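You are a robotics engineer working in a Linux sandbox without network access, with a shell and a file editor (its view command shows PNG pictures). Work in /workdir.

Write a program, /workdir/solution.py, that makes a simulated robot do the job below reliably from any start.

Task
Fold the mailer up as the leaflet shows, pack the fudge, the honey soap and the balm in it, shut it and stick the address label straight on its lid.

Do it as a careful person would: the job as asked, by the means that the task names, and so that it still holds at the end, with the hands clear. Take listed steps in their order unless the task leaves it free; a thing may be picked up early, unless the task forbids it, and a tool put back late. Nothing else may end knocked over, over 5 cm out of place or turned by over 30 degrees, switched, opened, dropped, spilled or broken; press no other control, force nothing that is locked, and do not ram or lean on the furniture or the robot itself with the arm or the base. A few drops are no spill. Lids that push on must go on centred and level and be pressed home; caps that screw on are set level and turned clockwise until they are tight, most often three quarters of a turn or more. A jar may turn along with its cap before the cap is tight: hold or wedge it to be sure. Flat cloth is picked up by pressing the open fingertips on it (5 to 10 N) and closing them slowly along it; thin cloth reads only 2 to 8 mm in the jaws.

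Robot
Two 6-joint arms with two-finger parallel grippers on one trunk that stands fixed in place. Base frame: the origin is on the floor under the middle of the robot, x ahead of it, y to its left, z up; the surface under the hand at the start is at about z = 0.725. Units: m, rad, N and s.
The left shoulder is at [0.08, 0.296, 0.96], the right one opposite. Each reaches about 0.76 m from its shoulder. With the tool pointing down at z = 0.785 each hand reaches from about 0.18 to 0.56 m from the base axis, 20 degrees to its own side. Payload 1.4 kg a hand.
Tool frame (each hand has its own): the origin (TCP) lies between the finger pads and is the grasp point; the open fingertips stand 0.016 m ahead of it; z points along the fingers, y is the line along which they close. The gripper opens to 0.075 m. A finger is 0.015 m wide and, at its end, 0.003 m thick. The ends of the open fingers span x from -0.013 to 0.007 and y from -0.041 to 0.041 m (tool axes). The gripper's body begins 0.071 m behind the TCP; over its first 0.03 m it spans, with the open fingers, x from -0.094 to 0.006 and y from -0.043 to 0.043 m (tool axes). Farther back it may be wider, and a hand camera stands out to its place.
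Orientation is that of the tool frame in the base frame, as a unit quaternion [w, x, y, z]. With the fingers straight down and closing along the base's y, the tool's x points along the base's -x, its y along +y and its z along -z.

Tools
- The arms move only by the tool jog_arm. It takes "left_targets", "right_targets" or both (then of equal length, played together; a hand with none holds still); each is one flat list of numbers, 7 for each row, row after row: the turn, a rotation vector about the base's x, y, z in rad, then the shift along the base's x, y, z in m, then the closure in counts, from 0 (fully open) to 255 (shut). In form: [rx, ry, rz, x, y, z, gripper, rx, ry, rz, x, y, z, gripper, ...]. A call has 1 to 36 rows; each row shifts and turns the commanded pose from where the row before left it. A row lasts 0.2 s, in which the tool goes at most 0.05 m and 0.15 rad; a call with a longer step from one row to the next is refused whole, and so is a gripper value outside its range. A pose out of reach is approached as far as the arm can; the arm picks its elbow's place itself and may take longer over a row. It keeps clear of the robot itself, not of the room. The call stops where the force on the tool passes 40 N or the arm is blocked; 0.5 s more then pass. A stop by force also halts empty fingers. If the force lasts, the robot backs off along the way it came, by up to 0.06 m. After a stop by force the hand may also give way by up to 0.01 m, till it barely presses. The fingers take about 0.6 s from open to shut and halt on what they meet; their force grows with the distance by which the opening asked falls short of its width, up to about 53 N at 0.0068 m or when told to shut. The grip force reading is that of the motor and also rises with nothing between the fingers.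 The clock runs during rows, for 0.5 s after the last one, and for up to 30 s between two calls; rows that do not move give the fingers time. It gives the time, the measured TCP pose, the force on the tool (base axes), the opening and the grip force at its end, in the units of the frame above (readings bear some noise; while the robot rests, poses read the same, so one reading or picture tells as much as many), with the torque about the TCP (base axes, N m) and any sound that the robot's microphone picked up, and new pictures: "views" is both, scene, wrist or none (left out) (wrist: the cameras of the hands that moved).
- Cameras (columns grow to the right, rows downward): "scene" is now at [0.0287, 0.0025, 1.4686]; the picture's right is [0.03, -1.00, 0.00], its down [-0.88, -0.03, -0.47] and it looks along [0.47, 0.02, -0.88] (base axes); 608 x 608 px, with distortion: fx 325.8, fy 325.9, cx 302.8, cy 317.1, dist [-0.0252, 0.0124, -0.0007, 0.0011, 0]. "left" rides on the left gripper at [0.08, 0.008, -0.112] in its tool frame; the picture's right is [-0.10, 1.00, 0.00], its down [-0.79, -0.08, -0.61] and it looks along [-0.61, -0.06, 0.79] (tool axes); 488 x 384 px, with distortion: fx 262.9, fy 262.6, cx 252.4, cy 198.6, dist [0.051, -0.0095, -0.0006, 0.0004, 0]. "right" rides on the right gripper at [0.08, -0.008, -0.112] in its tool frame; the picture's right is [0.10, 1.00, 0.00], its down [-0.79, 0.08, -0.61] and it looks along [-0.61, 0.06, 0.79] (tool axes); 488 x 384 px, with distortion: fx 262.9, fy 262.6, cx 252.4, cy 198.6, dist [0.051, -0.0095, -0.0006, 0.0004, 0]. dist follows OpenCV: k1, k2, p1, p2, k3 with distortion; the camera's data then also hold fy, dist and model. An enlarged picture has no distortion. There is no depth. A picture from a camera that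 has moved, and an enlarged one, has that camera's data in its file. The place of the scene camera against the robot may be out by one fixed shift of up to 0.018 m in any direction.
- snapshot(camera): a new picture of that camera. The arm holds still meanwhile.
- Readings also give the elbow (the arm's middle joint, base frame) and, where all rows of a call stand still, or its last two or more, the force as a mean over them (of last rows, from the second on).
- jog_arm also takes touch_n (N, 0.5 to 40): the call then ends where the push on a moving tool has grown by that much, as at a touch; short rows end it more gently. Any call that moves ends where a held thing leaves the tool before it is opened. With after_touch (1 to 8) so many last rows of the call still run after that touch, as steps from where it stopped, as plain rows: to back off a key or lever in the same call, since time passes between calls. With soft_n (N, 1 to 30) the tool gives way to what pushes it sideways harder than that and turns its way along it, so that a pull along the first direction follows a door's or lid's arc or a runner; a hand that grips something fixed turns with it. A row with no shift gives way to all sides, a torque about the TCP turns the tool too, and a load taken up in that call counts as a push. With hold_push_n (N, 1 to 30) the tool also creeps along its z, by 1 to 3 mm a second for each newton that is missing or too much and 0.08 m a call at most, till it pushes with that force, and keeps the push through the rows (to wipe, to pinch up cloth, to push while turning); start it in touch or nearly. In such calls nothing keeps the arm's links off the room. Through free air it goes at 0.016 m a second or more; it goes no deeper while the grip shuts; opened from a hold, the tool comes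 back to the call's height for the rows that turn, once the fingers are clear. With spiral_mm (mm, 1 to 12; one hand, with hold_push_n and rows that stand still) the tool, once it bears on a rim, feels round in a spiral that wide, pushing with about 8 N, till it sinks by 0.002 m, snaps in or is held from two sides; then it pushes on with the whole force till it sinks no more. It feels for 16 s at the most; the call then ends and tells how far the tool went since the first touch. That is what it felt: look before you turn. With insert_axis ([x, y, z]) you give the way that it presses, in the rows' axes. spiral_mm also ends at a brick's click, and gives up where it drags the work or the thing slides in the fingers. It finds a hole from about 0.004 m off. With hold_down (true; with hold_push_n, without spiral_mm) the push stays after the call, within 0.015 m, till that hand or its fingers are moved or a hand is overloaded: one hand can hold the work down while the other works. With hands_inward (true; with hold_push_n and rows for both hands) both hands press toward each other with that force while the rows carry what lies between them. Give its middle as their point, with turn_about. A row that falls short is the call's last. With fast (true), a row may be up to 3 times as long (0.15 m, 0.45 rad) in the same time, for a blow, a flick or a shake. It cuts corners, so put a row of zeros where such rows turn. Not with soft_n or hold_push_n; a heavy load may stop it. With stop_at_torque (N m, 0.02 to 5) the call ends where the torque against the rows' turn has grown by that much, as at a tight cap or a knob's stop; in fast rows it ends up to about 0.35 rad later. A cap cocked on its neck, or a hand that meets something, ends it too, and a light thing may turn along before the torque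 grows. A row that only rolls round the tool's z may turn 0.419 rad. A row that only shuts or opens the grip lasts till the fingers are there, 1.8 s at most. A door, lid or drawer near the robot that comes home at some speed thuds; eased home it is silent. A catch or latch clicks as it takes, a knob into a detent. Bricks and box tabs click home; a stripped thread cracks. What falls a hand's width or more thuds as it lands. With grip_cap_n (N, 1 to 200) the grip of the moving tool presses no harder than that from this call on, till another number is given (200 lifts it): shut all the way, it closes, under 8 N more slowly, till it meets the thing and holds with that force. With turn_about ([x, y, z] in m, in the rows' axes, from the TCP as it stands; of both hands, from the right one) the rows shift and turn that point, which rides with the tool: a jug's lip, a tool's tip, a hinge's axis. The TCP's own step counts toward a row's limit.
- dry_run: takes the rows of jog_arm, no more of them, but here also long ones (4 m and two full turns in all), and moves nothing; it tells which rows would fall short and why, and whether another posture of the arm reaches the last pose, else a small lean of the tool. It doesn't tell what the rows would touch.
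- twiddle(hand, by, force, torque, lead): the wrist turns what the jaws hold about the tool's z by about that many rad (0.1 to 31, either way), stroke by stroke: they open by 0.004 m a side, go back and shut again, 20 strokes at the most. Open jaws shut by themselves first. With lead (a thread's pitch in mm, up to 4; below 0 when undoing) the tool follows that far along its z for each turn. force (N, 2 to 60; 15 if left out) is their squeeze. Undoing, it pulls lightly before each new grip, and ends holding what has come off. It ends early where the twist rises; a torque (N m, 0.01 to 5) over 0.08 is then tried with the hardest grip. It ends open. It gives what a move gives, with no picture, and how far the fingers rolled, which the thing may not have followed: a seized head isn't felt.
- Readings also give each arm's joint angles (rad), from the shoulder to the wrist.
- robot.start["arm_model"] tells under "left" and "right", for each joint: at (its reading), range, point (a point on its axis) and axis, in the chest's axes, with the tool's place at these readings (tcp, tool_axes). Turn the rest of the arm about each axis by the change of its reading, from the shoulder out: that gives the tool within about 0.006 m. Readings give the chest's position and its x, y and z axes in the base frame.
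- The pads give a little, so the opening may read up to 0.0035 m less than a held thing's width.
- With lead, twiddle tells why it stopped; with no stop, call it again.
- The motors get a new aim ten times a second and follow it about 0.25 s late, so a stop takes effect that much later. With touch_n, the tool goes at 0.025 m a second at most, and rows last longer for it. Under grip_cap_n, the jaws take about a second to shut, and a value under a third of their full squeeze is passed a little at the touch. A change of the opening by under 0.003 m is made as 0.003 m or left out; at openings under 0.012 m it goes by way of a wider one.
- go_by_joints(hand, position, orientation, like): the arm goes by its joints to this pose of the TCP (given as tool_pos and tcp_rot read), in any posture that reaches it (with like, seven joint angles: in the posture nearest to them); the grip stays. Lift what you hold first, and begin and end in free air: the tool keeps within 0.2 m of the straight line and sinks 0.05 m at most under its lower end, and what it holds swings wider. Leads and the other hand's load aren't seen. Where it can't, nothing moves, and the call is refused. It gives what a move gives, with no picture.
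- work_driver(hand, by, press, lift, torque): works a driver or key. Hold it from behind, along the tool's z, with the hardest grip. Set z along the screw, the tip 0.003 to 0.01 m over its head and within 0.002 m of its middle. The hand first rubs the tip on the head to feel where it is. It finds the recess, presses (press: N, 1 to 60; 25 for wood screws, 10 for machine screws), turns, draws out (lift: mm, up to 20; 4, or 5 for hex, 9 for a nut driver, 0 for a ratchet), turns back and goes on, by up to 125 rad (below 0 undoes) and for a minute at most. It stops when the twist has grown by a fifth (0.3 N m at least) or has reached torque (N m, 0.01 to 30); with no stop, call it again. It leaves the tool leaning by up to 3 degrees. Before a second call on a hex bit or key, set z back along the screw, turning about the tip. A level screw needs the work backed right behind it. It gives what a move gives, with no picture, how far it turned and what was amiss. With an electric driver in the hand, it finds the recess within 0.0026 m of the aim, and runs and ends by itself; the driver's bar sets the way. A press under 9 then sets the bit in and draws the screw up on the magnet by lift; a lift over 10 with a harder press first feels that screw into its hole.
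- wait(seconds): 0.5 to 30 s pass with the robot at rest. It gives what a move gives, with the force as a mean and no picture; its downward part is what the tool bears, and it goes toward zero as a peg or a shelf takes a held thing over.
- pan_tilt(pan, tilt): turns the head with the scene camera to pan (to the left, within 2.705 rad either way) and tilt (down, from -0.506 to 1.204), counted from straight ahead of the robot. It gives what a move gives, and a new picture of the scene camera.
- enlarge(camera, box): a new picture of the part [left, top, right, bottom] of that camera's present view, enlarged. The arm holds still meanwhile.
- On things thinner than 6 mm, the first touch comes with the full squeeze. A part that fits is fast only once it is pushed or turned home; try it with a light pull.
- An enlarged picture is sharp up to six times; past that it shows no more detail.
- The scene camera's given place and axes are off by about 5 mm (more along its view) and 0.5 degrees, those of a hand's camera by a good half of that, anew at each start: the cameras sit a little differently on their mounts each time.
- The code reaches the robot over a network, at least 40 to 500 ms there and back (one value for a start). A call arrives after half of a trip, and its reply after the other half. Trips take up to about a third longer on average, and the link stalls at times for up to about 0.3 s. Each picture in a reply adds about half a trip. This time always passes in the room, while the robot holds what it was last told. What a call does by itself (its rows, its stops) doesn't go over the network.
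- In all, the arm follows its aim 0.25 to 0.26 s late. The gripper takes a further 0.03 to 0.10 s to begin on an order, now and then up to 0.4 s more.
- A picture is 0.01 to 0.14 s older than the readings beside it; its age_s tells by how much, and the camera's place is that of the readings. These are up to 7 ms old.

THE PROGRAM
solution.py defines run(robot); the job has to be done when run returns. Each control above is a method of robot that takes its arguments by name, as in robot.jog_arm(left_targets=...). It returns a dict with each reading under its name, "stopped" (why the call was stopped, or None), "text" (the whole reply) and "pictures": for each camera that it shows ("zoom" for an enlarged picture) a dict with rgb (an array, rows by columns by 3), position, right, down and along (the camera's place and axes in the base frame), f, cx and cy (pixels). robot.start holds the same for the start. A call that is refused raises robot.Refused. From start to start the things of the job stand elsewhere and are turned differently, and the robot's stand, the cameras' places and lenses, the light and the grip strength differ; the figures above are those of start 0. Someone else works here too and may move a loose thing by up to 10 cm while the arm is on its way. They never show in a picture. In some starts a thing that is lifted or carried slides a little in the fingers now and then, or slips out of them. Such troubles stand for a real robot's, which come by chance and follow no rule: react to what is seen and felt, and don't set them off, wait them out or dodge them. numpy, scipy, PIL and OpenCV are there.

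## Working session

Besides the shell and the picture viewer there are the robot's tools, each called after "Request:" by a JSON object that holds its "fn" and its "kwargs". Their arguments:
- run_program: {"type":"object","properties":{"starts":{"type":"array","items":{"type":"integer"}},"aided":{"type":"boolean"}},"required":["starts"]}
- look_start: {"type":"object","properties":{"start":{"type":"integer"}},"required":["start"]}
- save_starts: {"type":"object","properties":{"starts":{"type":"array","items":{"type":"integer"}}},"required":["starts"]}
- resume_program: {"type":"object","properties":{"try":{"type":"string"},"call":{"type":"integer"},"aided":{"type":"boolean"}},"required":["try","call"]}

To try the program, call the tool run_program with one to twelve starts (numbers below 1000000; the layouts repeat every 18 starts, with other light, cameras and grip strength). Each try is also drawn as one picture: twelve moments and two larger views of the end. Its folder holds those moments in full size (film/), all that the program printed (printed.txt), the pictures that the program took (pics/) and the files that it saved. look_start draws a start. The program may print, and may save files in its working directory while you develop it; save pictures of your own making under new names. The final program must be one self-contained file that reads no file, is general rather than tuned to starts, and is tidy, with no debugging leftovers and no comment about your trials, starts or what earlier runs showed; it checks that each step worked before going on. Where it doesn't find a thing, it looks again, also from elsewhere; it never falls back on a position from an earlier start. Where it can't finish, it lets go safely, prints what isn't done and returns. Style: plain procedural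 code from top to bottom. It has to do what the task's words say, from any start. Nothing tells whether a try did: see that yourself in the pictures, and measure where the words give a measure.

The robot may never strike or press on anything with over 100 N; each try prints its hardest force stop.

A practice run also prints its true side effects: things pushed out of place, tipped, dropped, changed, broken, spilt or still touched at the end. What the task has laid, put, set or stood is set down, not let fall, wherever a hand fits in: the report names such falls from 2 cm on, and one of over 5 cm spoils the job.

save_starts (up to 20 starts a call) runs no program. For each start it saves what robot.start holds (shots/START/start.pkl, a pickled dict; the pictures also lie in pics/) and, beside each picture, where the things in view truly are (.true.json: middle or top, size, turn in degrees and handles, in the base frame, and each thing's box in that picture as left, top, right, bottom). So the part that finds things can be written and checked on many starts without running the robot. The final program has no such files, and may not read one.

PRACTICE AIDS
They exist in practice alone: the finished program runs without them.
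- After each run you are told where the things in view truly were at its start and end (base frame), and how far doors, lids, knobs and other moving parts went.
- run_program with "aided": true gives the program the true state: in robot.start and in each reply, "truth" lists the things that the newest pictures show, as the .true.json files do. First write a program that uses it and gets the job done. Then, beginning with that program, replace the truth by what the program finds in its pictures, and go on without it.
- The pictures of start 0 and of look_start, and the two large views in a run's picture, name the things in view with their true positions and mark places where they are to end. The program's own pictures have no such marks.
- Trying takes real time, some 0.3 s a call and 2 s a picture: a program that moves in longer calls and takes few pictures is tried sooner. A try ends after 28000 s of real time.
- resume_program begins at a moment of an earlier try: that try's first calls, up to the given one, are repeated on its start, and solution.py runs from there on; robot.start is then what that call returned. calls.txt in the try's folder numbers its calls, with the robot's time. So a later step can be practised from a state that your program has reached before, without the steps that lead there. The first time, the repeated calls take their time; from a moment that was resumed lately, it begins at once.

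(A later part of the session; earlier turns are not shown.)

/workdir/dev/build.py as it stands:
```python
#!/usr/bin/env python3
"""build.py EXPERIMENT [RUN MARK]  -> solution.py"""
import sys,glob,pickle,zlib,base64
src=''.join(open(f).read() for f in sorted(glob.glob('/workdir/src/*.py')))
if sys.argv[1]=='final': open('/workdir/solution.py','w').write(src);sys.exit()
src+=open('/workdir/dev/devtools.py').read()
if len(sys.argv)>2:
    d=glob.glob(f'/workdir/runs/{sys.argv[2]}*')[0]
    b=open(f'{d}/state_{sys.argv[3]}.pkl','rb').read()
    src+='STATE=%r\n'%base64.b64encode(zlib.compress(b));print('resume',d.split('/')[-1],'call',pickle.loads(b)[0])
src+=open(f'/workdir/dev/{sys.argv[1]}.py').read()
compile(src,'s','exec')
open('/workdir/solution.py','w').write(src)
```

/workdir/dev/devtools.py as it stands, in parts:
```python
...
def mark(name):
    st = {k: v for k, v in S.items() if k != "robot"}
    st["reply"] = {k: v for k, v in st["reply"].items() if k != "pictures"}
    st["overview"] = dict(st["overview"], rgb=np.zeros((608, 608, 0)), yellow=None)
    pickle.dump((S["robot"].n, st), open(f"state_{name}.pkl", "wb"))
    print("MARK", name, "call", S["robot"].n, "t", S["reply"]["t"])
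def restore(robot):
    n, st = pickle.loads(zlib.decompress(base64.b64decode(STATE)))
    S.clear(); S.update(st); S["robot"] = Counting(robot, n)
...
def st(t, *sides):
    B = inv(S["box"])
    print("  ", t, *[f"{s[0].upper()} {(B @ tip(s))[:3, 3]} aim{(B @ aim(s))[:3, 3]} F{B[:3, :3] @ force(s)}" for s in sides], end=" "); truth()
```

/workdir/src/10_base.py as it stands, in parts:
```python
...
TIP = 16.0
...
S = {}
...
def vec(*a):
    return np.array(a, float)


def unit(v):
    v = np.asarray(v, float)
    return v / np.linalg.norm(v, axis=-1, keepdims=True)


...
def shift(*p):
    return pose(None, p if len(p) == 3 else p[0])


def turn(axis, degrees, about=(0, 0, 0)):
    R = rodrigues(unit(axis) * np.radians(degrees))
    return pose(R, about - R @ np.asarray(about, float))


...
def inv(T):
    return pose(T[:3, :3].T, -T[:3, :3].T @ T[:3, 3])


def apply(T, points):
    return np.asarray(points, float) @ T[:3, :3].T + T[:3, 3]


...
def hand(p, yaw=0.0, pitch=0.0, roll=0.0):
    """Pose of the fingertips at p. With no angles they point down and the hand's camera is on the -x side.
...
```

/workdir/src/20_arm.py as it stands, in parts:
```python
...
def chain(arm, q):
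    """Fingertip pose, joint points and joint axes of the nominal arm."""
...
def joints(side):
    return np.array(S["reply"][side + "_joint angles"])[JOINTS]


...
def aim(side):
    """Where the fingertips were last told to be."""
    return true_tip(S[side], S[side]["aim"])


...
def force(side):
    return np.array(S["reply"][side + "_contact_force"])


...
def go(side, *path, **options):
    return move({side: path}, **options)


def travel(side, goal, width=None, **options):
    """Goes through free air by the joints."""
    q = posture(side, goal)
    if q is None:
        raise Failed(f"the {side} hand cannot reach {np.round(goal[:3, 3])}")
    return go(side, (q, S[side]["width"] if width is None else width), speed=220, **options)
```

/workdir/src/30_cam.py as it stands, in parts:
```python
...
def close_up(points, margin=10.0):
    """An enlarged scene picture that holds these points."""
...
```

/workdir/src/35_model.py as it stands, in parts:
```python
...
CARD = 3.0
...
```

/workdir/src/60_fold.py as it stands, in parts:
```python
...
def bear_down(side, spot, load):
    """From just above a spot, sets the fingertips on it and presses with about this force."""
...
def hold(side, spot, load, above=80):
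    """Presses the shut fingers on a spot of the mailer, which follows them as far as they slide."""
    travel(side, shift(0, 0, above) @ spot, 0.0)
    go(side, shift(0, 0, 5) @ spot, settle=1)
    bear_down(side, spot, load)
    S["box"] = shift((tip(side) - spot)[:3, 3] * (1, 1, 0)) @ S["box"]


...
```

```bash
cd /workdir; cat src/30_cam.py src/35_model.py src/40_blank.py src/45_track.py src/50_start.py; cat dev/off.py; cat dev/m.py
```

```text
# ---------------------------------------------------------------- cameras

def given_camera(picture):
    axes = np.stack([picture["right"], picture["down"], picture["along"]], 1)
    return pose(squared_up(axes), 1e3 * np.array(picture["position"]))


def view_of(picture, camera):
    """A picture with its lens, the best known pose of its camera and a measure of yellowness."""
    rgb = picture["rgb"][..., :3].astype(np.float32)
    view = {"rgb": rgb, "camera": camera, "f": vec(picture["f"], picture.get("fy") or picture["f"]),
            "centre": vec(picture["cx"], picture["cy"]), "dist": picture.get("dist"),
            "yellow": (np.minimum(rgb[..., 0], rgb[..., 1]) - rgb[..., 2]) / (rgb.sum(-1) + 20)}
    if camera == "scene":
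        view["pose"] = S["scene"] @ given_camera(picture)
    else:
        view["joints"] = joints(camera)
        view["pose"] = true_eye(S[camera], view["joints"])
    return view


def snapshot(camera):
    return view_of(S["robot"].snapshot(camera=camera)["pictures"][camera], camera)


def close_up(points, margin=10.0):
    """An enlarged scene picture that holds these points."""
    spots = project(S["overview"], points)
    middle, half = (spots.max(0) + spots.min(0)) / 2, max(51, (spots.max(0) - spots.min(0)).max() / 2 + margin)
    size = S["overview"]["rgb"].shape[0]
    half = min(half, size / 2 - 1)
    middle = np.clip(middle, half, size - 1 - half)
    box = [int(v) for v in (*(middle - half), *(middle + half))]
    return view_of(S["robot"].enlarge(camera="scene", box=box)["pictures"]["zoom"], "scene")


def project(view, points, camera_pose=None):
    c = apply(inv(view["pose"] if camera_pose is None else camera_pose), points)
    depth = np.maximum(c[..., 2], 1.0)
    x, y = c[..., 0] / depth, c[..., 1] / depth
    if view["dist"] is not None:
        k1, k2, p1, p2, k3 = view["dist"]
        r2 = np.minimum(x * x + y * y, 3.0)
        k = 1 + r2 * (k1 + r2 * (k2 + r2 * k3))
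        x, y = x * k + 2 * p1 * x * y + p2 * (r2 + 2 * x * x), y * k + p1 * (r2 + 2 * y * y) + 2 * p2 * x * y
    return np.stack([x, y], -1) * view["f"] + view["centre"]


def sample(image, spots, order=1):
    return map_coordinates(image, [spots[..., 1], spots[..., 0]], order=order, mode="constant")


def from_above(view, image, frame, xs, ys):
    """The image as it lies on the x-y plane of a frame: rows go with xs, columns with ys."""
    x, y = np.meshgrid(xs, ys, indexing="ij")
    spots = project(view, apply(frame, np.stack([x, y, 0 * x], -1))).astype(np.float32)
    return cv2.remap(image, spots[..., 0], spots[..., 1], cv2.INTER_LINEAR)


def unhidden(view):
    """1 where the picture shows the room, 0 at its rim and behind the shut fingers of its own hand."""
    mask = np.zeros(view["rgb"].shape[:2], np.uint8)
    mask[3:-3, 3:-3] = 1
    if view["camera"] != "scene":
        own = [(235, 148), (210, 200), (165, 250), (160, 275), (90, 285), (90, 384), (445, 384), (445, 285),
               (345, 270), (335, 240), (290, 195), (270, 148)]
        cv2.fillPoly(mask, [np.array(own)], 0)
    return mask


# ---------------------------------------------------------------- the mailer's panels and creases

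CARD = 3.0
HALF_PANELS = {  # parent, crease's axis, a point on it, outline of the left half or left panel on the flat blank
    "floor": (None, Y, (0, 0), [(-56.5, 0), (-56.5, 93.4), (56.5, 93.4), (56.5, 0)]),
    "front": ("floor", Y, (-56.5, 0), [(-108.2, 0), (-111.3, 7.4), (-118.7, 10.5), (-118.7, 90.3), (-56.5, 90.3), (-56.5, 0)]),
    "back": ("floor", -Y, (56.5, 0), [(56.5, 0), (56.5, 90.3), (119.06, 90.3), (119.06, 0)]),
    "lid": ("back", -Y, (119.06, 0), [(119.06, 0), (119.06, 83.6), (228.6, 83.6), (228.6, 0)]),
    "tuck": ("lid", -Y, (228.6, 0), [(228.6, 0), (228.6, 77.6), (266, 77.6), (275, 75.2), (282.8, 68), (286, 60), (286, 0)]),
    "front ear": ("front", X, (0, 89.85), [(-116.9, 89.85), (-115, 117.8), (-101.8, 142.3), (-63.6, 142.3), (-59.8, 138.6), (-59.8, 89.85)]),
    "back ear": ("back", X, (0, 89.85), [(59.8, 89.85), (59.8, 138.6), (63.6, 142.3), (101.8, 142.3), (115, 117.8), (116.9, 89.85)]),
    "wing": ("lid", X, (0, 82.1), [(122, 82.1), (126.6, 99.2), (133.8, 109.6), (143.9, 119), (156, 127.8), (169.2, 136.3),
                                   (203.8, 136.3), (223.2, 82.1)]),
    "outer": ("floor", X, (0, 93.4), [(-57.9, 93.4), (-57.9, 156.3), (57.9, 156.3), (57.9, 93.4)]),
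    "top": ("outer", X, (0, 156.3), [(-53.8, 156.3), (-53.8, 163.1), (53.8, 163.1), (53.8, 156.3)]),
    "inner": ("top", X, (0, 163.1), [(-53.6, 163.1), (-50.9, 224), (50.9, 224), (53.6, 163.1)]),
}


def build_panels():
    panels = {}
    for name, (parent, axis, (u, v), half) in HALF_PANELS.items():
        half = np.array(half, float)
        if v == 0:
            panels[name] = (parent, axis, vec(u, 0, CARD / 2), np.vstack([half, half[-2:0:-1] * [1, -1]]))
        for side in SIDES if v else ():
            above = parent if parent in panels else f"{side} {parent}"
            panels[f"{side} {name}"] = (above, SIGN[side] * axis, vec(0, SIGN[side] * v, CARD / 2), (half * [1, SIGN[side]])[::SIGN[side]])
    return panels


PANELS = build_panels()


def panel_pose(name, angles):
    """Carries points of a panel from the flat blank to their place in the mailer's frame."""
    parent, axis, point, _ = PANELS[name]
    return np.eye(4) if parent is None else panel_pose(parent, angles) @ turn(axis, angles.get(name, 0.0), point)


# ---------------------------------------------------------------- the flat blank, and calibration against it

RIM = [  # free edges of the left half, clockwise as seen from above
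    [(-118.7, 10.5), (-118.7, 90.3)],
    [(-116.9, 90.3), (-115.0, 117.8), (-101.8, 142.3), (-63.6, 142.3), (-59.8, 138.6)],
    [(-57.9, 145), (-57.9, 157)],
    [(-53.8, 158), (-50.9, 224.0), (-42, 224.0)], [(-18, 224.0), (18, 224.0)], [(42, 224.0), (50.9, 224.0), (53.8, 158)],
    [(57.9, 157), (57.9, 145)],
    [(59.8, 138.6), (63.6, 142.3), (101.8, 142.3), (115.3, 117.8), (116.8, 95)],
    [(126.6, 99.2), (133.8, 109.6), (143.9, 119), (156, 127.8), (169.2, 136.3), (203.8, 136.3), (222.7, 83.6)],
    [(231, 77.6), (266, 77.6), (275, 75.2), (282.8, 68), (286, 60), (286, 0)],
]
SLOTS = [[(u, 84.6), (u + 24, 84.6), (u + 24, 89.4), (u, 89.4), (u, 84.6)] for u in (-42, 18)]


def edge_points(lines, spacing=3.0):
    """Points along the edges of both halves of the blank's top face, with their outward normals."""
    points, normals = [], []
    for line in lines:
        for a, b in zip(np.array(line[:-1], float), np.array(line[1:], float)):
            count = max(1, int(np.linalg.norm(b - a) / spacing))
            du, dv = unit(b - a)
            for u, v in a + np.outer((np.arange(count) + 0.5) / count, b - a):
                points += [(u, v, CARD), (u, -v, CARD)]
                normals += [(-dv, du, 0), (-dv, -du, 0)]
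    return np.array(points), np.array(normals)


def find_edges(view, points, normals, tangents, reach, camera_pose=None):
    """Looks across each model edge for the step from card to background.

    Gives the spots found, the edges' normals in the picture and which of them were found.
    """
    spots = project(view, points, camera_pose)
    along = unit(project(view, points + tangents, camera_pose) - spots + 1e-9)
    across = np.stack([-along[:, 1], along[:, 0]], 1)
    across *= np.sign(((project(view, points + normals, camera_pose) - spots) * across).sum(1))[:, None]
    s = np.arange(-reach - 2, reach + 2.01, 0.5)
    lines = spots[:, None] + across[:, None] * s[None, :, None]
    warmth = sample(view["rgb"][..., 0] - view["rgb"][..., 2], lines)
    yellow, free = sample(view["yellow"], lines), sample(unhidden(view), lines, 0)
    step, s = warmth[:, 2:-6] - warmth[:, 6:-2], s[4:-4]
    valid = step * (yellow[:, :-8] > 0.15) * (yellow[:, 8:] < 0.1) * free[:, :-8] * free[:, 8:]
    best = (np.minimum(valid, 60) * np.exp(-0.5 * (s / reach) ** 2) if reach > 6 else valid).argmax(1)
    each, inner = np.arange(len(best)), np.clip(best, 1, len(s) - 2)
    a, b, c = (step[each, inner + k] for k in (-1, 0, 1))
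    offset = s[inner] + 0.5 * np.clip(0.5 * (a - c) / np.minimum(a - 2 * b + c, -1e-3), -1, 1)
    return spots + across * offset[:, None], across, (valid[each, best] > 15) & (best == inner)


def locate_camera(view, blank, reaches=(40, 30, 20, 12, 8, 5, 3, 3)):
    """The camera's pose from the outline of the flat blank, with its weight matrix; None if it does not fit."""
    points, normals = edge_points(RIM + SLOTS)
    points, normals = apply(blank, points), normals @ blank[:3, :3].T
    tangents, T = np.cross(normals, Z), view["pose"]
    for reach in reaches:
        spots, across, found = find_edges(view, points, normals, tangents, reach, T)
        if found.sum() < 60:
            return None
        stiff = vec(55, 55, 55, 0.3, 0.3, 0.3) * reach if reach > 6 else np.full(6, 1e-3)
        for _ in range(3):
            def miss(x):
                return ((project(view, points[found], T @ twist(x)) - spots[found]) * across[found]).sum(1)
            r = miss(np.zeros(6))
            weight = 1 / np.sqrt(1 + (r / max(0.5, (reach - 2) / 4)) ** 2)
            x, H = gauss_newton(lambda x: np.r_[weight * miss(x), stiff * x], np.zeros(6), [1e-5] * 3 + [1e-2] * 3, 1)
            T = T @ twist(x)
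    return (T, H) if np.mean(np.abs(r) < 1.0) > 0.75 else None


def blank_mask(us, vs):
    half = np.array([p for line in RIM for p in line])
    outline = np.vstack([half, half[::-1] * [1, -1]])
    mask = np.zeros((len(us), len(vs)), np.float32)
    cells = np.stack([(outline[:, 1] - vs[0]) / (vs[1] - vs[0]), (outline[:, 0] - us[0]) / (us[1] - us[0])], 1)
    cv2.fillPoly(mask, [np.round(cells * 16).astype(np.int32)], 1.0, shift=4)
    return mask


def search_blank(view):
    """The flat blank's pose on the table, by trying its shape in every direction; None if it is not in sight."""
    us, vs = np.arange(-150, 316, 4.0), np.arange(-256, 257, 4.0)
    shape = 2 * blank_mask(us, vs) - 1
    card = (view["yellow"] > 0.17).astype(np.float32)
    xs = np.arange(-600, 601, 4.0)
    best = (0.0, None)
    for angle in range(-90, 91, 3):
        frame = shift(400, 0, TABLE) @ turn(Z, angle)
        score = cv2.matchTemplate(from_above(view, card, frame @ shift(0, 0, CARD), xs, xs), shape, cv2.TM_CCORR)
        i, j = np.unravel_index(score.argmax(), score.shape)
        if score[i, j] > best[0]:
            best = (score[i, j], frame @ shift(xs[i] - us[0], xs[j] - vs[0], 0))
    return best[1] if best[0] > 0.6 * (shape > 0).sum() else None


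def fit_arm(side):
    """Joint offsets, mount error and camera error that explain the hand camera's views of the blank."""
    arm = S[side]
    spread = np.r_[[0.04] * 6, [0.012] * 3, 25, 25, 6, [0.005] * 3, [2.5] * 3]
    slack = np.diag([0.002] * 3 + [0.6] * 3) ** 2
    weights = [np.linalg.inv(np.linalg.cholesky(2 * np.linalg.inv(H) + slack)) for _, _, H in arm["views"]]

    def misses(error):
        deltas = [inv(T) @ true_eye(arm, q, error) for q, T, _ in arm["views"]]
        return np.array([W @ np.r_[rotvec(D), D[:3, 3]] for W, D in zip(weights, deltas)])

    trust = np.ones((len(weights), 1))
    for _ in range(3):
        arm["error"], _ = gauss_newton(lambda e: np.r_[(trust * misses(e)).ravel(), e / spread], arm["error"], spread * 1e-3, 2)
        sizes = np.linalg.norm(misses(arm["error"]), axis=1, keepdims=True)
        trust = 1 / np.sqrt(1 + (sizes / 5) ** 2)
    return sizes.ravel()


# ---------------------------------------------------------------- following the mailer as it is folded

def rim_samples(outline, spacing=5.0):
    """Points along a panel's outline on both faces, with the outline's direction at each."""
    points, tangents = [], []
    for a, b in zip(outline, np.roll(outline, -1, 0)):
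        count = int(np.linalg.norm(b - a) / spacing)
        for k in range(count):
            points += [(*(a + (b - a) * (k + 0.5) / count), w) for w in (0.0, CARD)]
            tangents += [(*unit(b - a), 0.0)] * 2
    return np.array(points), np.array(tangents)


RIMS = {name: rim_samples(panel[3]) for name, panel in PANELS.items()}


def corners(name, box, angles):
    outline = PANELS[name][3]
    return apply(box @ panel_pose(name, angles), [(*p, w) for w in (0.0, CARD) for p in outline])


def silhouette(view, box, angles):
    mask = np.zeros(view["yellow"].shape, np.uint8)
    for name in PANELS:
        hull = cv2.convexHull(np.clip(project(view, corners(name, box, angles)), -4000, 4000).astype(np.float32))
        cv2.fillConvexPoly(mask, np.round(hull * 16).astype(np.int32), 1, shift=4)
    return mask


def placed_rims(box, angles):
    poses = {name: box @ panel_pose(name, angles) for name in PANELS}
    points = np.vstack([apply(poses[name], RIMS[name][0]) for name in PANELS])
    tangents = np.vstack([RIMS[name][1] @ poses[name][:3, :3].T for name in PANELS])
    middles = np.vstack([[apply(poses[name], RIMS[name][0].mean(0))] * len(RIMS[name][0]) for name in PANELS])
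    return points, tangents, unit(points - middles)


def fit_mailer(view, box, angles, loose, reaches=(30, 20, 12, 8, 5, 3, 3)):
    """The pose, and the crease angles named in loose (with their spreads), that match the card's silhouette.

    Also gives the share of the silhouette that was found where it should be.
    """
    names = list(loose)
    spread = np.r_[20, 20, 8, [loose[name] for name in names]]

    def state(x):
        return box @ shift(x[0], x[1], 0) @ turn(Z, x[2]), {**angles, **{n: angles.get(n, 0.0) + d for n, d in zip(names, x[3:])}}

    x = np.zeros(len(spread))
    for reach in reaches:
        points, tangents, outward = placed_rims(*state(x))
        spots, across, found = find_edges(view, points, outward, tangents, reach)
        model = project(view, points)
        rim = (sample(silhouette(view, *state(x)), model + 2.0 * across, 0) == 0) & (sample(unhidden(view), model, 0) == 1)
        found &= rim

        def miss(x):
            return ((project(view, placed_rims(*state(x))[0][found]) - spots[found]) * across[found]).sum(1)

        for _ in range(2):
            scale = max(0.7, (reach - 2) / 4)
            weight = 0.4 / scale / np.sqrt(1 + (miss(x) / scale) ** 2)
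            x, _ = gauss_newton(lambda x: np.r_[weight * miss(x), x / spread], x, np.full(len(x), 0.01), 1)
    return (*state(x), (np.abs(miss(x)) < 1.5).sum() / max(1, rim.sum()))


def look_at_mailer(**loose):
    """Updates the mailer's pose and creases from the scene camera."""
    view = close_up(np.vstack([corners(name, S["box"], S["angles"]) for name in PANELS]), 12)
    spreads = {name: 8.0 for name, angle in S["angles"].items() if angle}
    S["box"], S["angles"], share = fit_mailer(view, S["box"], S["angles"], {**spreads, **loose})
    return share


def park_pose(side):
    return hand((300, SIGN[side] * 480, 980), yaw=SIGN[side] * 20)


def park(*sides):
    move({side: [posture(side, park_pose(side))] for side in sides}, speed=220)


def begin(robot):
    S.clear()
    S.update(robot=robot, reply=robot.start, scene=np.eye(4))
    for side in SIDES:
        S[side] = read_arm(robot.start, side)
    move({side: [(park_pose(side), 0.0)] for side in SIDES}, speed=220)
    S["overview"] = snapshot("scene")
    blank = search_blank(S["overview"])
    if blank is None:
        raise Failed("the flat mailer was not found")
    view = close_up(apply(blank, edge_points(RIM)[0]), 15)
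    T, H = locate_camera(view, blank, (20, 12, 8, 5, 3, 3))
    S["scene"] = T @ inv(view["pose"])
    S["overview"]["pose"] = T
    S["box"], S["angles"] = blank, {}


def calibration_poses(side):
    arm, sign = S[side], SIGN[side]
    wanted = [(0, 0, 0), (-60, 0, 0), (-110, 0, 0), (-90, 0, 35), (-40, -30, 0), (0, 0, -45), (0, 30, 0),
              (0, 0, 40), (50, 0, -35), (70, 0, 0), (40, -25, 0), (0, 15, -20)]
    poses, q = [], arm["aim"]
    for yaw, pitch, roll in wanted:
        for far in (260, 300, 220, 340):
            T = hand((0, 0, 0), sign * yaw, pitch, sign * roll)
            eye = T @ arm["eye"]
            look = eye[:3, :3] @ unit((0, -0.25, 1))
            T = shift(apply(S["box"], (20, sign * 30, 0)) - far * look - eye[:3, 3]) @ T
            if T[2, 3] > TABLE + 100 and solve(arm, T, arm["at"])[1] < 0.1:
                poses.append(T)
                break
    return poses


def calibrate(side):
    arm = S[side]
    for T in calibration_poses(side):
        reply = go(side, T, speed=220, settle=1, views="wrist")
        view = view_of(reply["pictures"][side], side)
        found = locate_camera(view, S["box"])
        if found:
            arm["views"].append((view["joints"], *found))
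            sizes = fit_arm(side)
    print(side, len(arm["views"]), np.round(sizes, 1), np.round(np.degrees(arm["error"][:9]), 2), np.round(arm["error"][9:12], 1), np.round(arm["error"][15:], 1))
    park(side)
"""offline: exec this to get the source, arms of start 0 and clearance checks"""
import sys,pickle,json,glob
exec(''.join(open(f).read() for f in sorted(glob.glob('/workdir/src/*.py'))))
np.set_printoptions(precision=1, suppress=True, linewidth=220)
_st=pickle.load(open('/workdir/shots/0/start.pkl','rb'))
for _s in SIDES: S[_s]=read_arm(_st,_s)
def line(a,b,r,step=8):
    a,b=vec(*a),vec(*b);n=int(np.linalg.norm(b-a)/step)+2
    return [(*(a+(b-a)*t),r) for t in np.linspace(0,1,n)]
def hand_balls(w):
    out={}
    for nm,sg in(('fA',-1),('fB',1)):
        P=[]
        for h in list(range(1,30,4))+list(range(30,75,6)):
            t=np.interp(h,[0,15,28,42,58,68],[3,5,8,13,19,24]);xb=np.interp(h,[0,20,40,60,70],[-4,-24,-42,-62,-95])
            for y in(1,t-1): P+=line((6,sg*(w/2+y),-h),(xb+1,sg*(w/2+y),-h),1,6)
        out[nm]=np.array(P)
    hw=max(43,w/2+24);P=[]
    for y in np.linspace(-43+12,43-12,6):P+=line((-88,y,-88),(-6,y,-88),12)
    for sg in(-1,1):P+=line((-93,sg*(hw-7),-78),(-1,sg*(hw-7),-78),7)
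    out['plate']=np.array(P)
    out['motor']=np.array(line((-44,0,-110),(-44,0,-185),31)+line((-82,0,-105),(-82,0,-115),15))
    out['cam']=np.array(line((-15,0,-137),(85,0,-137),5)+[(85,0,-137,16)])
    return out
def balls(side,q,w):
    T,pts,ax=chain(S[side],q)
    out={k:np.c_[apply(T,v[:,:3]),v[:,3]] for k,v in hand_balls(w).items()}
    c=apply(T,(-44,0,-183));o=-ax[4]
    out['wrist']=np.array(line(c+30*o,c+62*o,35)+line(c+45*o,pts[3],38))
    out['fore']=np.array(line(pts[3],pts[2],40,15));out['upper']=np.array(line(pts[2],pts[1],42,15))
    return out
def poly_dist(P,poly):
    a=poly;b=np.roll(poly,-1,0);d=b-a
    t=np.clip(((P[:,None]-a)*d).sum(2)/((d*d).sum(1)+1e-9),0,1)
    dist=np.linalg.norm(P[:,None]-(a+t[...,None]*d),axis=2).min(1)
    cross=((a[:,1]>P[:,None,1])!=(b[:,1]>P[:,None,1]))&(P[:,None,0]<a[:,0]+(P[:,None,1]-a[:,1])*d[:,0]/(d[:,1]+1e-9))
    return np.where(cross.sum(1)%2==1,0,dist)
def report(side,T,w,box,angles,skip=(),other=None,margin=6,q0=None):
    q,e=solve(S[side],T,S[side]['at'] if q0 is None else q0)
    lo,hi=S[side]['range'].T;m=np.degrees(np.minimum(q-lo,hi-q))
    msg=[f'UNREACH {e:.0f}'] if e>1 else []
    msg.append(f'j{m.argmin()+1}:{m.min():.0f}')
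    B=balls(side,q,w)
    for k,v in B.items():
        z=(v[:,2]-v[:,3]).min()-TABLE
        if z<margin and k[0]!='f' or z<-1: msg.append(f'{k}-table {z:.0f}')
        if k!='upper':
            d=(np.hypot(np.maximum(v[:,0]-165,0),np.maximum(np.abs(v[:,2]-892)-12,0))-v[:,3]).min()
            if d<15: msg.append(f'{k}-robot {d:.0f}')
        for nm in PANELS if angles is not None else ():
            if k in('fA','fB') and nm in skip: continue
            L=apply(inv(box@panel_pose(nm,angles)),v[:,:3])
            d=(np.hypot(poly_dist(L[:,:2],PANELS[nm][3]),np.maximum(np.abs(L[:,2]-1.5)-1.5,0))-v[:,3]).min()
            if d<(margin if k not in('fA','fB') else 1): msg.append(f'{k}-{nm} {d:.0f}')
    if other is not None:
        os_=OTHER[side];qo,_=solve(S[os_],other[0],S[os_]['at']);O=balls(os_,qo,other[1]);best=(1e9,)
        for k,v in B.items():
            for k2,v2 in O.items():
                best=min(best,((np.linalg.norm(v[:,None,:3]-v2[None,:,:3],axis=2)-v[:,None,3]-v2[None,:,3]).min(),k,k2))
        msg.append(f'other {best[0]:.0f} {best[1]}/{best[2]}')
    return ', '.join(msg),q
#!/usr/bin/env python3
"""montage: m.py out cols size run pics..."""
import sys,glob
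from PIL import Image,ImageDraw
cols=int(sys.argv[1]);size=int(sys.argv[2]);fs=[]
last=sorted(glob.glob('/workdir/runs/*'))[-1]
for a in sys.argv[3:]:
    if a.startswith('r='): last=glob.glob('/workdir/runs/'+a[2:]+'*')[0];continue
    fs+=sorted(glob.glob(a if '/' in a else last+'/pics/'+a+'.png') or glob.glob(last+'/'+a+'.png'))
rows=(len(fs)+cols-1)//cols
ims=[Image.open(f).convert('RGB') for f in fs]
h=max(int(size*i.height/i.width) for i in ims)
W=Image.new('RGB',(cols*size,rows*h))
for i,(f,im) in enumerate(zip(fs,ims)):
    im=im.resize((size,int(size*im.height/im.width)),Image.LANCZOS);ImageDraw.Draw(im).text((3,3),f.split('/')[-1],fill=(255,0,255))
    W.paste(im,((i%cols)*size,(i//cols)*h))
W.save('/workdir/pics/m.png');print(len(fs),W.size)
```

```bash
cd /workdir; cat runs/039_start0/printed.txt | tail -50; ls runs/039_start0 runs/039_start0/*/ | head -60
```

```text
   held L [12.9 72.4 29.7] aim[-17.2  80.4  16.3] F[10.3  3.4 12. ] R [-31.9  -6.    2.6] aim[-32.8  -5.7   0.9] F[-6.3 -3.  15.7] T 159  box[331, 16, 726],-86,0 B=147 Lbe=-29 Lw=18 Lt=1 L=-50
   free L [ 79.5 174.1  51. ] aim[ 76.6 170.   51.5] F[-3.8 -2.1  2. ] R [-31.9  -6.    2.6] aim[-32.8  -5.7   0.9] F[-6.1 -2.7 15.9] T 162  box[331, 16, 726],-86,0 B=82 Lbe=-10 Lw=18 Lt=1 Rbe=-13
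0.8276450511945392
  SEEN  [352.8  14.8] 4.4 {'left wing': 19, 'back': 82, 'lid': -27}
MARK back call 167 t 252.5
0.8195876288659794
  SEEN  [399.2  24.8] 1.8 {'left wing': 19, 'back': 78, 'lid': -27}
MARK far call 184 t 277.8
held False
   lifted R [-132.5  -39.3   36.8] aim[-132.7  -40.    41.1] F[ 2.   2.8 -1.1] L [15.7 44.5  2.6] aim[13.6 38.4 -3.5] F[-2.9  2.  21. ] T 200  box[378, 26, 726],-88,0 B=78 Lbe=-10 Lw=18 Lt=1 L=-26
MARK flift call 200 t 303.8
   down R [-130.6  -37.9    4.1] aim[-132.  -40.    5.] F[0.9 0.6 0.5] T 202  box[378, 26, 726],-88,0 B=78 Lbe=-10 Lw=18 Lt=1 L=-26
   25 R [-115.6  -41.1    9.5] aim[-115.7  -42.    12.8] F[ 0.9 -0.  -3.5] T 204  box[378, 26, 726],-88,0 B=78 Lbe=-10 Lw=18 Lt=1 L=-26
   40 R [-105.5  -38.9   25.8] aim[-105.4  -41.    29.4] F[-0.5  0.  -2.8] T 206  box[378, 26, 726],-88,0 B=78 Lbe=-10 Lw=18 Lt=1 L=-26
   55 R [-92.8 -42.5  37.2] aim[-92.9 -42.2  41.1] F[-0.1  1.2 -2.4] T 208  box[378, 26, 726],-88,0 B=78 Lbe=-10 Lw=18 Lt=1 L=-26
   72 R [-74.7 -38.3  47.2] aim[-75.6 -39.6  48.8] F[-0.2 -2.2  0.1] T 210  box[378, 26, 726],-88,0 B=78 Lbe=-10 Lw=18 Lt=1 L=-26
   88 R [-63.7 -39.7  48.2] aim[-63.6 -41.3  50.1] F[-0.5  0.8  1.4] T 212  box[378, 26, 726],-88,0 B=78 Lbe=-10 Lw=18 Lt=1 L=-26
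   102 R [-51.1 -40.8  48.4] aim[-51.2 -41.7  50.5] F[-0.1  1.5  0.7] T 214  box[379, 26, 726],-88,0 B=78 Lbe=-10 Lw=18 Lt=1 L=-26
   115 R [-42.  -40.5  45.8] aim[-41.  -40.9  48.3] F[-1.2 -3.4  2.1] T 216  box[379, 26, 726],-88,0 B=78 Lbe=-10 Lw=18 Lt=1 L=-26
   127 R [-30.4 -37.8  43. ] aim[-30.9 -40.5  44.4] F[-1.3 -0.3  2.1] T 218  box[379, 26, 726],-88,0 B=78 Lbe=-10 Lw=18 Lt=1 L=-26 Rbe=-13
   137 R [-26.  -41.9  36.1] aim[-25.8 -42.7  38.3] F[0.5 0.9 0.7] T 220  box[379, 26, 726],-88,0 B=78 Lbe=-10 Lt=1 L=-26 Rbe=-13
   145 R [-20.6 -40.4  32. ] aim[-20.5 -40.8  34.5] F[-0.9 -1.7  2.5] T 222  box[379, 26, 726],-88,0 B=78 Lbe=-10 Lt=1 L=-26 Rbe=-13
   147 R [-18.8 -38.5  32. ] aim[-19.5 -40.4  33.4] F[0.7 0.6 2.5] T 224  box[379, 26, 726],-88,0 B=78 Lbe=-10 Lt=1 L=-26 Rbe=-13
   held R [-18.8 -38.5  32. ] aim[-19.5 -40.4  33.4] F[ 0.2 -0.6  1. ] L [15.7 44.6  2.6] aim[13.6 38.4 -3.5] F[-2.2  2.3 20.4] T 226  box[379, 26, 726],-88,0 B=78 Lbe=-10 Lt=1 L=-26 Rbe=-13
   free R [-89.2 -37.5 120.6] aim[-90.3 -39.5 124.8] F[ 0.4 -0.4 -2.8] T 229  box[379, 26, 726],-88,0 B=78 Lbe=-10 Lw=18 Lt=1 L=-26 Rbe=-13
0.6958174904942965
  SEEN  [400.3  24.6] 1.7 {'left wing': 19, 'back': 79, 'lid': -28, 'front': 85}
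T 234  box[379, 26, 726],-88,0 Lbe=-10 Lw=18 Lt=1
MARK front call 235 t 335.0
runs/039_start0:
b.png
calls.txt
f.png
film
film.png
ov.png
pics
printed.txt
solution.py
state_back.pkl
state_far.pkl
state_flift.pkl
state_front.pkl

runs/039_start0/film/:
00_215s.png
01_228s.png
02_241s.png
03_241s.png
04_257s.png
05_271s.png
06_287s.png
07_302s.png
08_319s.png
09_319s.png
10_336s.png
11_336s.png

runs/039_start0/pics/:
176_zoom.json
176_zoom.png
198_zoom.json
198_zoom.png
199_zoom.json
199_zoom.png
201_zoom.json
201_zoom.png
206_zoom.json
206_zoom.png
225_zoom.json
225_zoom.png
243_zoom.json
243_zoom.png
245_zoom.json
245_zoom.png
247_zoom.json
247_zoom.png
249_zoom.json
249_zoom.png
251_zoom.json
251_zoom.png
253_zoom.json
253_zoom.png
255_zoom.json
255_zoom.png
257_zoom.json
257_zoom.png
259_zoom.json
259_zoom.png
```

```bash
cd /workdir; cat >> dev/devtools.py <<'EOF'
def wz(name, side, box=(190, 110, 310, 200)):
    im = S["robot"].enlarge(camera=side, box=list(box))["pictures"]["zoom"]["rgb"]
    cv2.imwrite(name + ".png", im[..., :3][..., ::-1])
def zoom(name, *pts, margin=10):
    v = close_up(apply(S["box"], pts), margin)
    cv2.imwrite(name + ".png", v["rgb"].astype(np.uint8)[..., ::-1])
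EOF
cat > dev/x7.py <<'EOF'
def run(robot):
    restore(robot)
    s, o = "right", "left"
    travel(s, S["box"] @ hand((-130, -40, 90), 90, 5, -15), 0.0)
    hold(o, S["box"] @ hand((15, 45, CARD), -90, 14, 0), 22)
    mark("held")
    edge, yaw, pitch, sign, length, angle = (-118.7, -40), 90, 5, -1, 62, 36
    inward = sign * vec(-np.sin(np.radians(yaw)), np.cos(np.radians(yaw)), 0)
    def at(depth, height):
        return S["box"] @ hand(vec(*edge, height) + depth * inward, yaw, pitch, sign * 15)
    go(s, at(-8, 5), settle=1); st("above", s)
    bear_down(s, at(-8, 0), 3); st("down", s); wz("a0", s)
    base = (inv(S["box"]) @ aim(s))[2, 3]
    for i, (depth, rise) in enumerate(((8, 1.5), (22, 4), (22, 6), (22, 8), (22, 11), (22, 16))):
        go(s, at(depth, base + rise), speed=30); st((depth, rise), s); wz(f"a{i+1}", s)
EOF
python3 dev/build.py x7 039 far
```

```text
resume 039_start0 call 184
```

Request:
{"fn": "resume_program", "kwargs": {"try": "039_start0", "call": 184, "aided": true}}

```text
start 0: the program ran to its end; ended at 306 s after 33 calls; force stops 0; side effects: gift is still touched; picture: runs/040_start0/film.png
truly, at the start (base frame, m): mailer middle [0.406, -0.031, 0.726], turned -90.0 degrees; fudge middle [0.55, 0.192, 0.734], turned 158.0 degrees; mailer inside top [0.41, -0.031, 0.728], turned -90.0 degrees; honey soap middle [0.38, 0.367, 0.734], turned -55.0 degrees; balm middle [0.502, 0.295, 0.734], turned 175.0 degrees; address label middle [0.464, -0.336, 0.8], turned -123.0 degrees; mailer left inner wall middle [0.405, 0.164, 0.726], turned to 0.0 degrees (shut 90.0, open 0.0); mailer left wall top middle [0.405, 0.129, 0.726], turned to 0.0 degrees (shut 90.0, open 0.0); mailer left outer wall middle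 [0.406, 0.094, 0.726], turned to -0.0 degrees (shut 90.0, open 0.0); label feeder middle [0.498, -0.358, 0.762], turned -123.0 degrees; mailer left front ear middle [0.319, 0.084, 0.726], turned to -0.0 degrees (shut 90.0, open 0.0); mailer left back ear middle [0.492, 0.085, 0.726], turned to 0.0 degrees (shut 90.0, open 0.0); mailer left lid wing middle [0.58, 0.075, 0.726], turned to 0.0 degrees (shut 90.0, open 0.0); mailer front wall middle [0.318, -0.031, 0.726], turned to 0.0 degrees (shut 90.0, open 0.0); mailer right inner wall middle [0.406, -0.225, 0.726], turned to 0.0 degrees (shut 90.0, open 0.0); mailer back wall middle [0.494, -0.03, 0.726], turned to -0.0 degrees (shut 90.0, open 0.0)
truly, at the end (base frame, m): mailer middle [0.382, 0.025, 0.726], turned -86.0 degrees; fudge middle [0.441, 0.343, 0.734], turned -106.0 degrees; mailer inside top [0.386, 0.025, 0.728], turned -86.0 degrees; honey soap middle [0.379, 0.367, 0.734], turned -55.0 degrees; balm middle [0.501, 0.289, 0.734], turned 175.0 degrees; mailer front wall middle [0.295, 0.019, 0.727], turned to 0.0 degrees (shut 90.0, open 0.0); mailer back wall middle [0.446, 0.029, 0.757], turned to 77.1 degrees (shut 90.0, open 0.0); mailer left outer wall middle [0.374, 0.15, 0.727], turned to 0.0 degrees (shut 90.0, open 0.0); mailer left back ear middle [0.442, 0.144, 0.755], turned to -9.8 degrees (shut 90.0, open 0.0); mailer right front ear middle [0.304, -0.096, 0.727], turned to 0.0 degrees (shut 90.0, open 0.0); mailer left wall top middle [0.372, 0.184, 0.727], turned to 0.8 degrees (shut 90.0, open 0.0); mailer left front ear middle [0.288, 0.134, 0.727], turned to 0.1 degrees (shut 90.0, open 0.0); mailer lid middle [0.487, 0.032, 0.831], turned to -25.6 degrees (shut 90.0, open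 0.0); mailer left lid wing middle [0.474, 0.136, 0.836], turned to 17.6 degrees (shut 90.0, open 0.0); mailer right outer wall middle [0.391, -0.1, 0.727], turned to 0.1 degrees (shut 90.0, open 0.0); mailer left inner wall middle [0.369, 0.219, 0.727], turned to -0.0 degrees (shut 90.0, open 0.0)
truly, parts that move: mailer left inner wall turns from 90 (shut) to 0 (open) degrees: 0 at the start, 0 to 0 on the way, -0 at the end; mailer left wall top turns from 90 (shut) to 0 (open) degrees: 0 at the start, 0 to 1 on the way, 0.8 at the end; mailer left outer wall turns from 90 (shut) to 0 (open) degrees: -0 at the start, -0 to 0.1 on the way, 0 at the end; mailer left front ear turns from 90 (shut) to 0 (open) degrees: -0 at the start, -0 to 0.1 on the way, 0.1 at the end; mailer left back ear turns from 90 (shut) to 0 (open) degrees: 0 at the start, -28.9 to 0.1 on the way, -9.8 at the end; mailer left lid wing turns from 90 (shut) to 0 (open) degrees: 0 at the start, 0 to 17.9 on the way, 17.6 at the end; mailer front wall turns from 90 (shut) to 0 (open) degrees: 0 at the start, 0 to 0.2 on the way, 0 at the end; mailer right inner wall turns from 90 (shut) to 0 (open) degrees: 0 at the start, 0 to 0 on the way, -0 at the end
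MARK held call 192 t 292.4
   above R [-127.9  -39.5    2.5] aim[-126.7  -40.     5. ] F[-1.  -0.4  1.6] T 194  box[378, 26, 726],-88,0 B=78 Lbe=-10 Lw=18 Lt=1 L=-26
   down R [-125.4  -40.4    1.7] aim[-125.8  -39.9    4.3] F[-0.8 -0.6  0.5] T 198  box[378, 26, 726],-88,0 B=78 Lbe=-10 Lw=18 Lt=1 L=-26
   (8, 1.5) R [-120.1  -42.2    0.9] aim[-110.7  -40.     5.8] F[-5.2 -2.1  0.7] T 201  box[378, 26, 726],-88,0 B=78 Lbe=-10 Lw=18 Lt=1 L=-26
   (22, 4) R [-99.9 -40.3   4.7] aim[-96.7 -40.    8.3] F[-1.9 -2.7  1.3] T 204  box[382, 25, 726],-86,0 B=77 Lbe=-10 Lw=18 Lt=1 L=-26
   (22, 6) R [-97.7 -39.6   6.2] aim[-96.7 -40.   10.3] F[-0.4 -0.9 -0.7] T 207  box[382, 25, 726],-86,0 B=77 Lbe=-10 Lw=18 Lt=1 L=-26
   (22, 8) R [-98.1 -38.8   7.8] aim[-96.7 -40.   12.3] F[ 0.4  1.1 -1.5] T 210  box[382, 25, 726],-86,0 B=77 Lbe=-10 Lw=18 Lt=1 L=-26
   (22, 11) R [-96.7 -38.   10. ] aim[-96.7 -40.   15.3] F[-1.2  0.  -1.9] T 213  box[382, 25, 726],-86,0 B=77 Lbe=-10 Lw=18 Lt=1 L=-26
   (22, 16) R [-96.7 -38.6  15.3] aim[-96.7 -40.   20.3] F[ 1.   1.3 -1.5] T 216  box[382, 25, 726],-86,0 B=77 Lbe=-10 Lw=18 Lt=1 L=-26
```

```bash
cd /workdir; cat > dev/x7.py <<'EOF'
LOG = []
def log(s):
    arm = S[s]; q = joints(s)
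    T, pts, ax = chain(arm, q); tcp = (T @ shift(0, 0, -TIP))[:3, 3]
    tau = np.cross(ax, (tcp - pts) / 1e3) @ force(s) + ax @ np.array(S["reply"][s + "_torque"])
    LOG.append(np.r_[arm["aim"] - q, tau])
def run(robot):
    restore(robot)
    s = "left"
    base = aim(s)
    rng = np.random.default_rng(0)
    for i in range(24):
        d = rng.normal(size=3) * (8, 8, 1.0)
        go(s, shift(d) @ base @ turn(unit(rng.normal(size=3)), 2), speed=60, settle=4); log(s)
    s = "right"
    base = aim(s)
    for i in range(14):
        d = rng.normal(size=3) * (12, 12, 12)
        go(s, shift(d) @ base, speed=60, settle=4); log(s)
    L = np.array(LOG); np.save("log.npy", L)
    np.set_printoptions(precision=3)
    for j in range(6):
        A = np.c_[L[:24, j], np.ones(24)]
        c, res, *_ = np.linalg.lstsq(A, L[:24, 6 + j], rcond=None)
        print(j, c, np.std(A @ c - L[:24, 6 + j]), np.ptp(L[:24, j]), "free", L[24:, j].mean() * 1e3, L[24:, j].std() * 1e3, L[24:, 6 + j].mean(), L[24:, 6 + j].std())
    print(np.round(L * np.r_[[1e3] * 6, [1] * 6], 2))
EOF
python3 dev/build.py x7 040 held
```

```text
resume 040_start0 call 192
```

Request:
{"fn": "resume_program", "kwargs": {"try": "040_start0", "call": 192, "aided": true}}

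```text
start 0: the program ran to its end; ended at 365 s after 38 calls; force stops 0; side effects: gift is still touched; hp fudge was dropped, not set down; fudge was let fall 15 cm into its place; picture: runs/041_start0/film.png
truly, at the start (base frame, m): mailer middle [0.406, -0.031, 0.726], turned -90.0 degrees; fudge middle [0.55, 0.192, 0.734], turned 158.0 degrees; mailer inside top [0.41, -0.031, 0.728], turned -90.0 degrees; honey soap middle [0.38, 0.367, 0.734], turned -55.0 degrees; balm middle [0.502, 0.295, 0.734], turned 175.0 degrees; address label middle [0.464, -0.336, 0.8], turned -123.0 degrees; mailer left inner wall middle [0.405, 0.164, 0.726], turned to 0.0 degrees (shut 90.0, open 0.0); mailer left wall top middle [0.405, 0.129, 0.726], turned to 0.0 degrees (shut 90.0, open 0.0); mailer left outer wall middle [0.406, 0.094, 0.726], turned to -0.0 degrees (shut 90.0, open 0.0); label feeder middle [0.498, -0.358, 0.762], turned -123.0 degrees; mailer left front ear middle [0.319, 0.084, 0.726], turned to -0.0 degrees (shut 90.0, open 0.0); mailer left back ear middle [0.492, 0.085, 0.726], turned to 0.0 degrees (shut 90.0, open 0.0); mailer left lid wing middle [0.58, 0.075, 0.726], turned to 0.0 degrees (shut 90.0, open 0.0); mailer front wall middle [0.318, -0.031, 0.726], turned to 0.0 degrees (shut 90.0, open 0.0); mailer right inner wall middle [0.406, -0.225, 0.726], turned to 0.0 degrees (shut 90.0, open 0.0); mailer back wall middle [0.494, -0.03, 0.726], turned to -0.0 degrees (shut 90.0, open 0.0)
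truly, at the end (base frame, m): mailer middle [0.379, 0.026, 0.726], turned -88.0 degrees; fudge middle [0.441, 0.343, 0.734], turned -106.0 degrees; mailer inside top [0.383, 0.026, 0.728], turned -88.0 degrees; honey soap middle [0.379, 0.367, 0.734], turned -55.0 degrees; balm middle [0.501, 0.289, 0.734], turned 175.0 degrees; address label middle [0.464, -0.336, 0.8], turned -123.0 degrees; mailer back wall middle [0.442, 0.028, 0.757], turned to 77.5 degrees (shut 90.0, open 0.0); mailer left outer wall middle [0.375, 0.151, 0.727], turned to 0.0 degrees (shut 90.0, open 0.0); mailer left back ear middle [0.442, 0.143, 0.755], turned to -9.9 degrees (shut 90.0, open 0.0); mailer left wall top middle [0.373, 0.186, 0.727], turned to 0.8 degrees (shut 90.0, open 0.0); mailer front wall middle [0.291, 0.023, 0.727], turned to 0.2 degrees (shut 90.0, open 0.0); mailer left front ear middle [0.288, 0.138, 0.727], turned to 0.1 degrees (shut 90.0, open 0.0); mailer lid middle [0.483, 0.029, 0.831], turned to -25.6 degrees (shut 90.0, open 0.0); mailer right front ear middle [0.296, -0.092, 0.727], turned to 0.0 degrees (shut 90.0, open 0.0); mailer left inner wall middle [0.372, 0.22, 0.727], turned to -0.0 degrees (shut 90.0, open 0.0); mailer right back ear middle [0.451, -0.086, 0.755], turned to -13.2 degrees (shut 90.0, open 0.0)
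truly, parts that move: mailer left inner wall turns from 90 (shut) to 0 (open) degrees: 0 at the start, 0 to 0 on the way, -0 at the end; mailer left wall top turns from 90 (shut) to 0 (open) degrees: 0 at the start, 0 to 0.9 on the way, 0.8 at the end; mailer left outer wall turns from 90 (shut) to 0 (open) degrees: -0 at the start, -0 to 0.1 on the way, 0 at the end; mailer left front ear turns from 90 (shut) to 0 (open) degrees: -0 at the start, -0 to 0.1 on the way, 0.1 at the end; mailer left back ear turns from 90 (shut) to 0 (open) degrees: 0 at the start, -9.9 to 0 on the way, -9.9 at the end; mailer left lid wing turns from 90 (shut) to 0 (open) degrees: 0 at the start, 0 to 17.7 on the way, 17.6 at the end; mailer front wall turns from 90 (shut) to 0 (open) degrees: 0 at the start, 0 to 0.2 on the way, 0.2 at the end; mailer right inner wall turns from 90 (shut) to 0 (open) degrees: 0 at the start, 0 to 0 on the way, -0 at the end
50.91 -23.24  22.36  -0.51  -5.84  -3.42  -0.53   0.24  -0.14]
 [  6.63  27.11 -31.38   6.93 -55.54  15.87  -0.75  -4.57  -1.17   0.79   0.61  -0.04]
 [  4.3   31.52 -29.52  -1.85  37.38 -20.63   1.66  -6.49  -3.28  -0.09  -0.73   0.24]
 [  4.04  31.69 -34.38 -13.69 -17.55  -3.21   0.11  -5.68  -1.4    1.07   0.02   0.21]
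 [  2.49  30.93 -29.53  46.45  29.33   3.63   1.61  -6.95  -4.01  -0.62  -0.71   0.07]
 [  8.24  30.83 -30.72  56.52 -16.24   6.73  -0.37  -5.45  -2.66  -0.11   0.14   0.08]
 [  5.99  30.69 -27.4   43.88  14.54   2.79   0.76  -6.83  -3.43  -0.25  -0.32   0.07]
 [  8.71  37.96 -37.35   2.7  -19.01  11.89  -0.34  -6.74  -1.77   1.12   0.33   0.15]
 [  9.98  31.25 -31.93   1.26 -38.45  18.44  -0.32  -6.25  -2.93   0.06   0.34  -0.04]
 [  5.35  31.19 -29.63  72.09 -56.41   8.69  -0.07  -6.4   -4.29  -1.05   0.29  -0.13]
 [  7.15  34.78 -43.42   3.61 -27.74   6.61   0.12  -5.56  -1.59   0.96   0.17   0.17]
 [  3.73  31.63 -30.33   7.41   9.42   5.74   0.8   -7.8   -3.98  -0.2   -0.27   0.07]
 [  7.15  30.57 -27.07  47.5  -30.58   8.61  -0.25  -7.12  -4.04  -0.67   0.18  -0.03]
 [  2.81  35.56 -36.57  35.28  15.78  -2.95   0.86  -5.26  -1.9    0.47  -0.35   0.19]
 [  5.8   28.52 -29.74  87.69 -30.55  19.82   0.31  -5.57  -3.88  -1.02   0.06  -0.17]
 [  1.49  -7.64   7.73   4.17   1.6   -9.55   0.01  -0.7   -0.45  -0.02   0.07   0.04]
 [  5.23 -14.36   2.26  16.39   3.73  -2.83  -0.04   0.05  -0.61  -0.5   -0.01  -0.05]
 [ 10.09  -5.16  -1.49  11.56   6.62   8.98  -0.14  -0.12   0.37   0.37   0.13  -0.02]
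 [  7.31  -9.78   0.9    9.94   7.82   6.19   0.48  -0.19  -0.19  -0.03  -0.2   -0.02]
 [  7.49  -9.85  -3.85  16.68   2.39  -4.56   0.01   0.51   0.8    0.38  -0.06   0.08]
 [  3.43 -12.98   1.15  11.16   4.68   3.39  -0.1    0.5    0.1   -0.25  -0.07   0.01]
 [  6.09  -8.05  -9.37  20.7   -4.    -7.02  -0.18   0.92   0.81   0.12  -0.03   0.04]
 [  3.72  -9.87   4.43   9.    -5.82  -7.37  -0.05  -0.31  -0.2    0.     0.08   0.03]
 [  5.73  -9.9   -2.09  19.07  -3.16  -7.2   -0.21   0.2    0.33   0.16   0.07   0.04]
 [  6.3   -8.96   0.92   5.99   4.66   4.19   0.08  -0.06  -0.7   -0.52  -0.02  -0.07]
 [  3.97  -6.61   0.63  10.07  -1.7   -8.05   0.03  -0.64  -0.68  -0.23   0.07   0.01]
 [  4.11 -12.58  -3.28  20.55  -1.39  -8.66   0.23  -0.08  -1.    -0.77  -0.11  -0.02]
 [  5.01  -9.91  -6.48  20.64   7.69   2.95  -0.42   0.51   0.49   0.09   0.11  -0.03]
 [  2.01  -4.47  -6.64  17.99   5.46   0.92  -0.4    0.28   0.85   0.49   0.11   0.04]]
```

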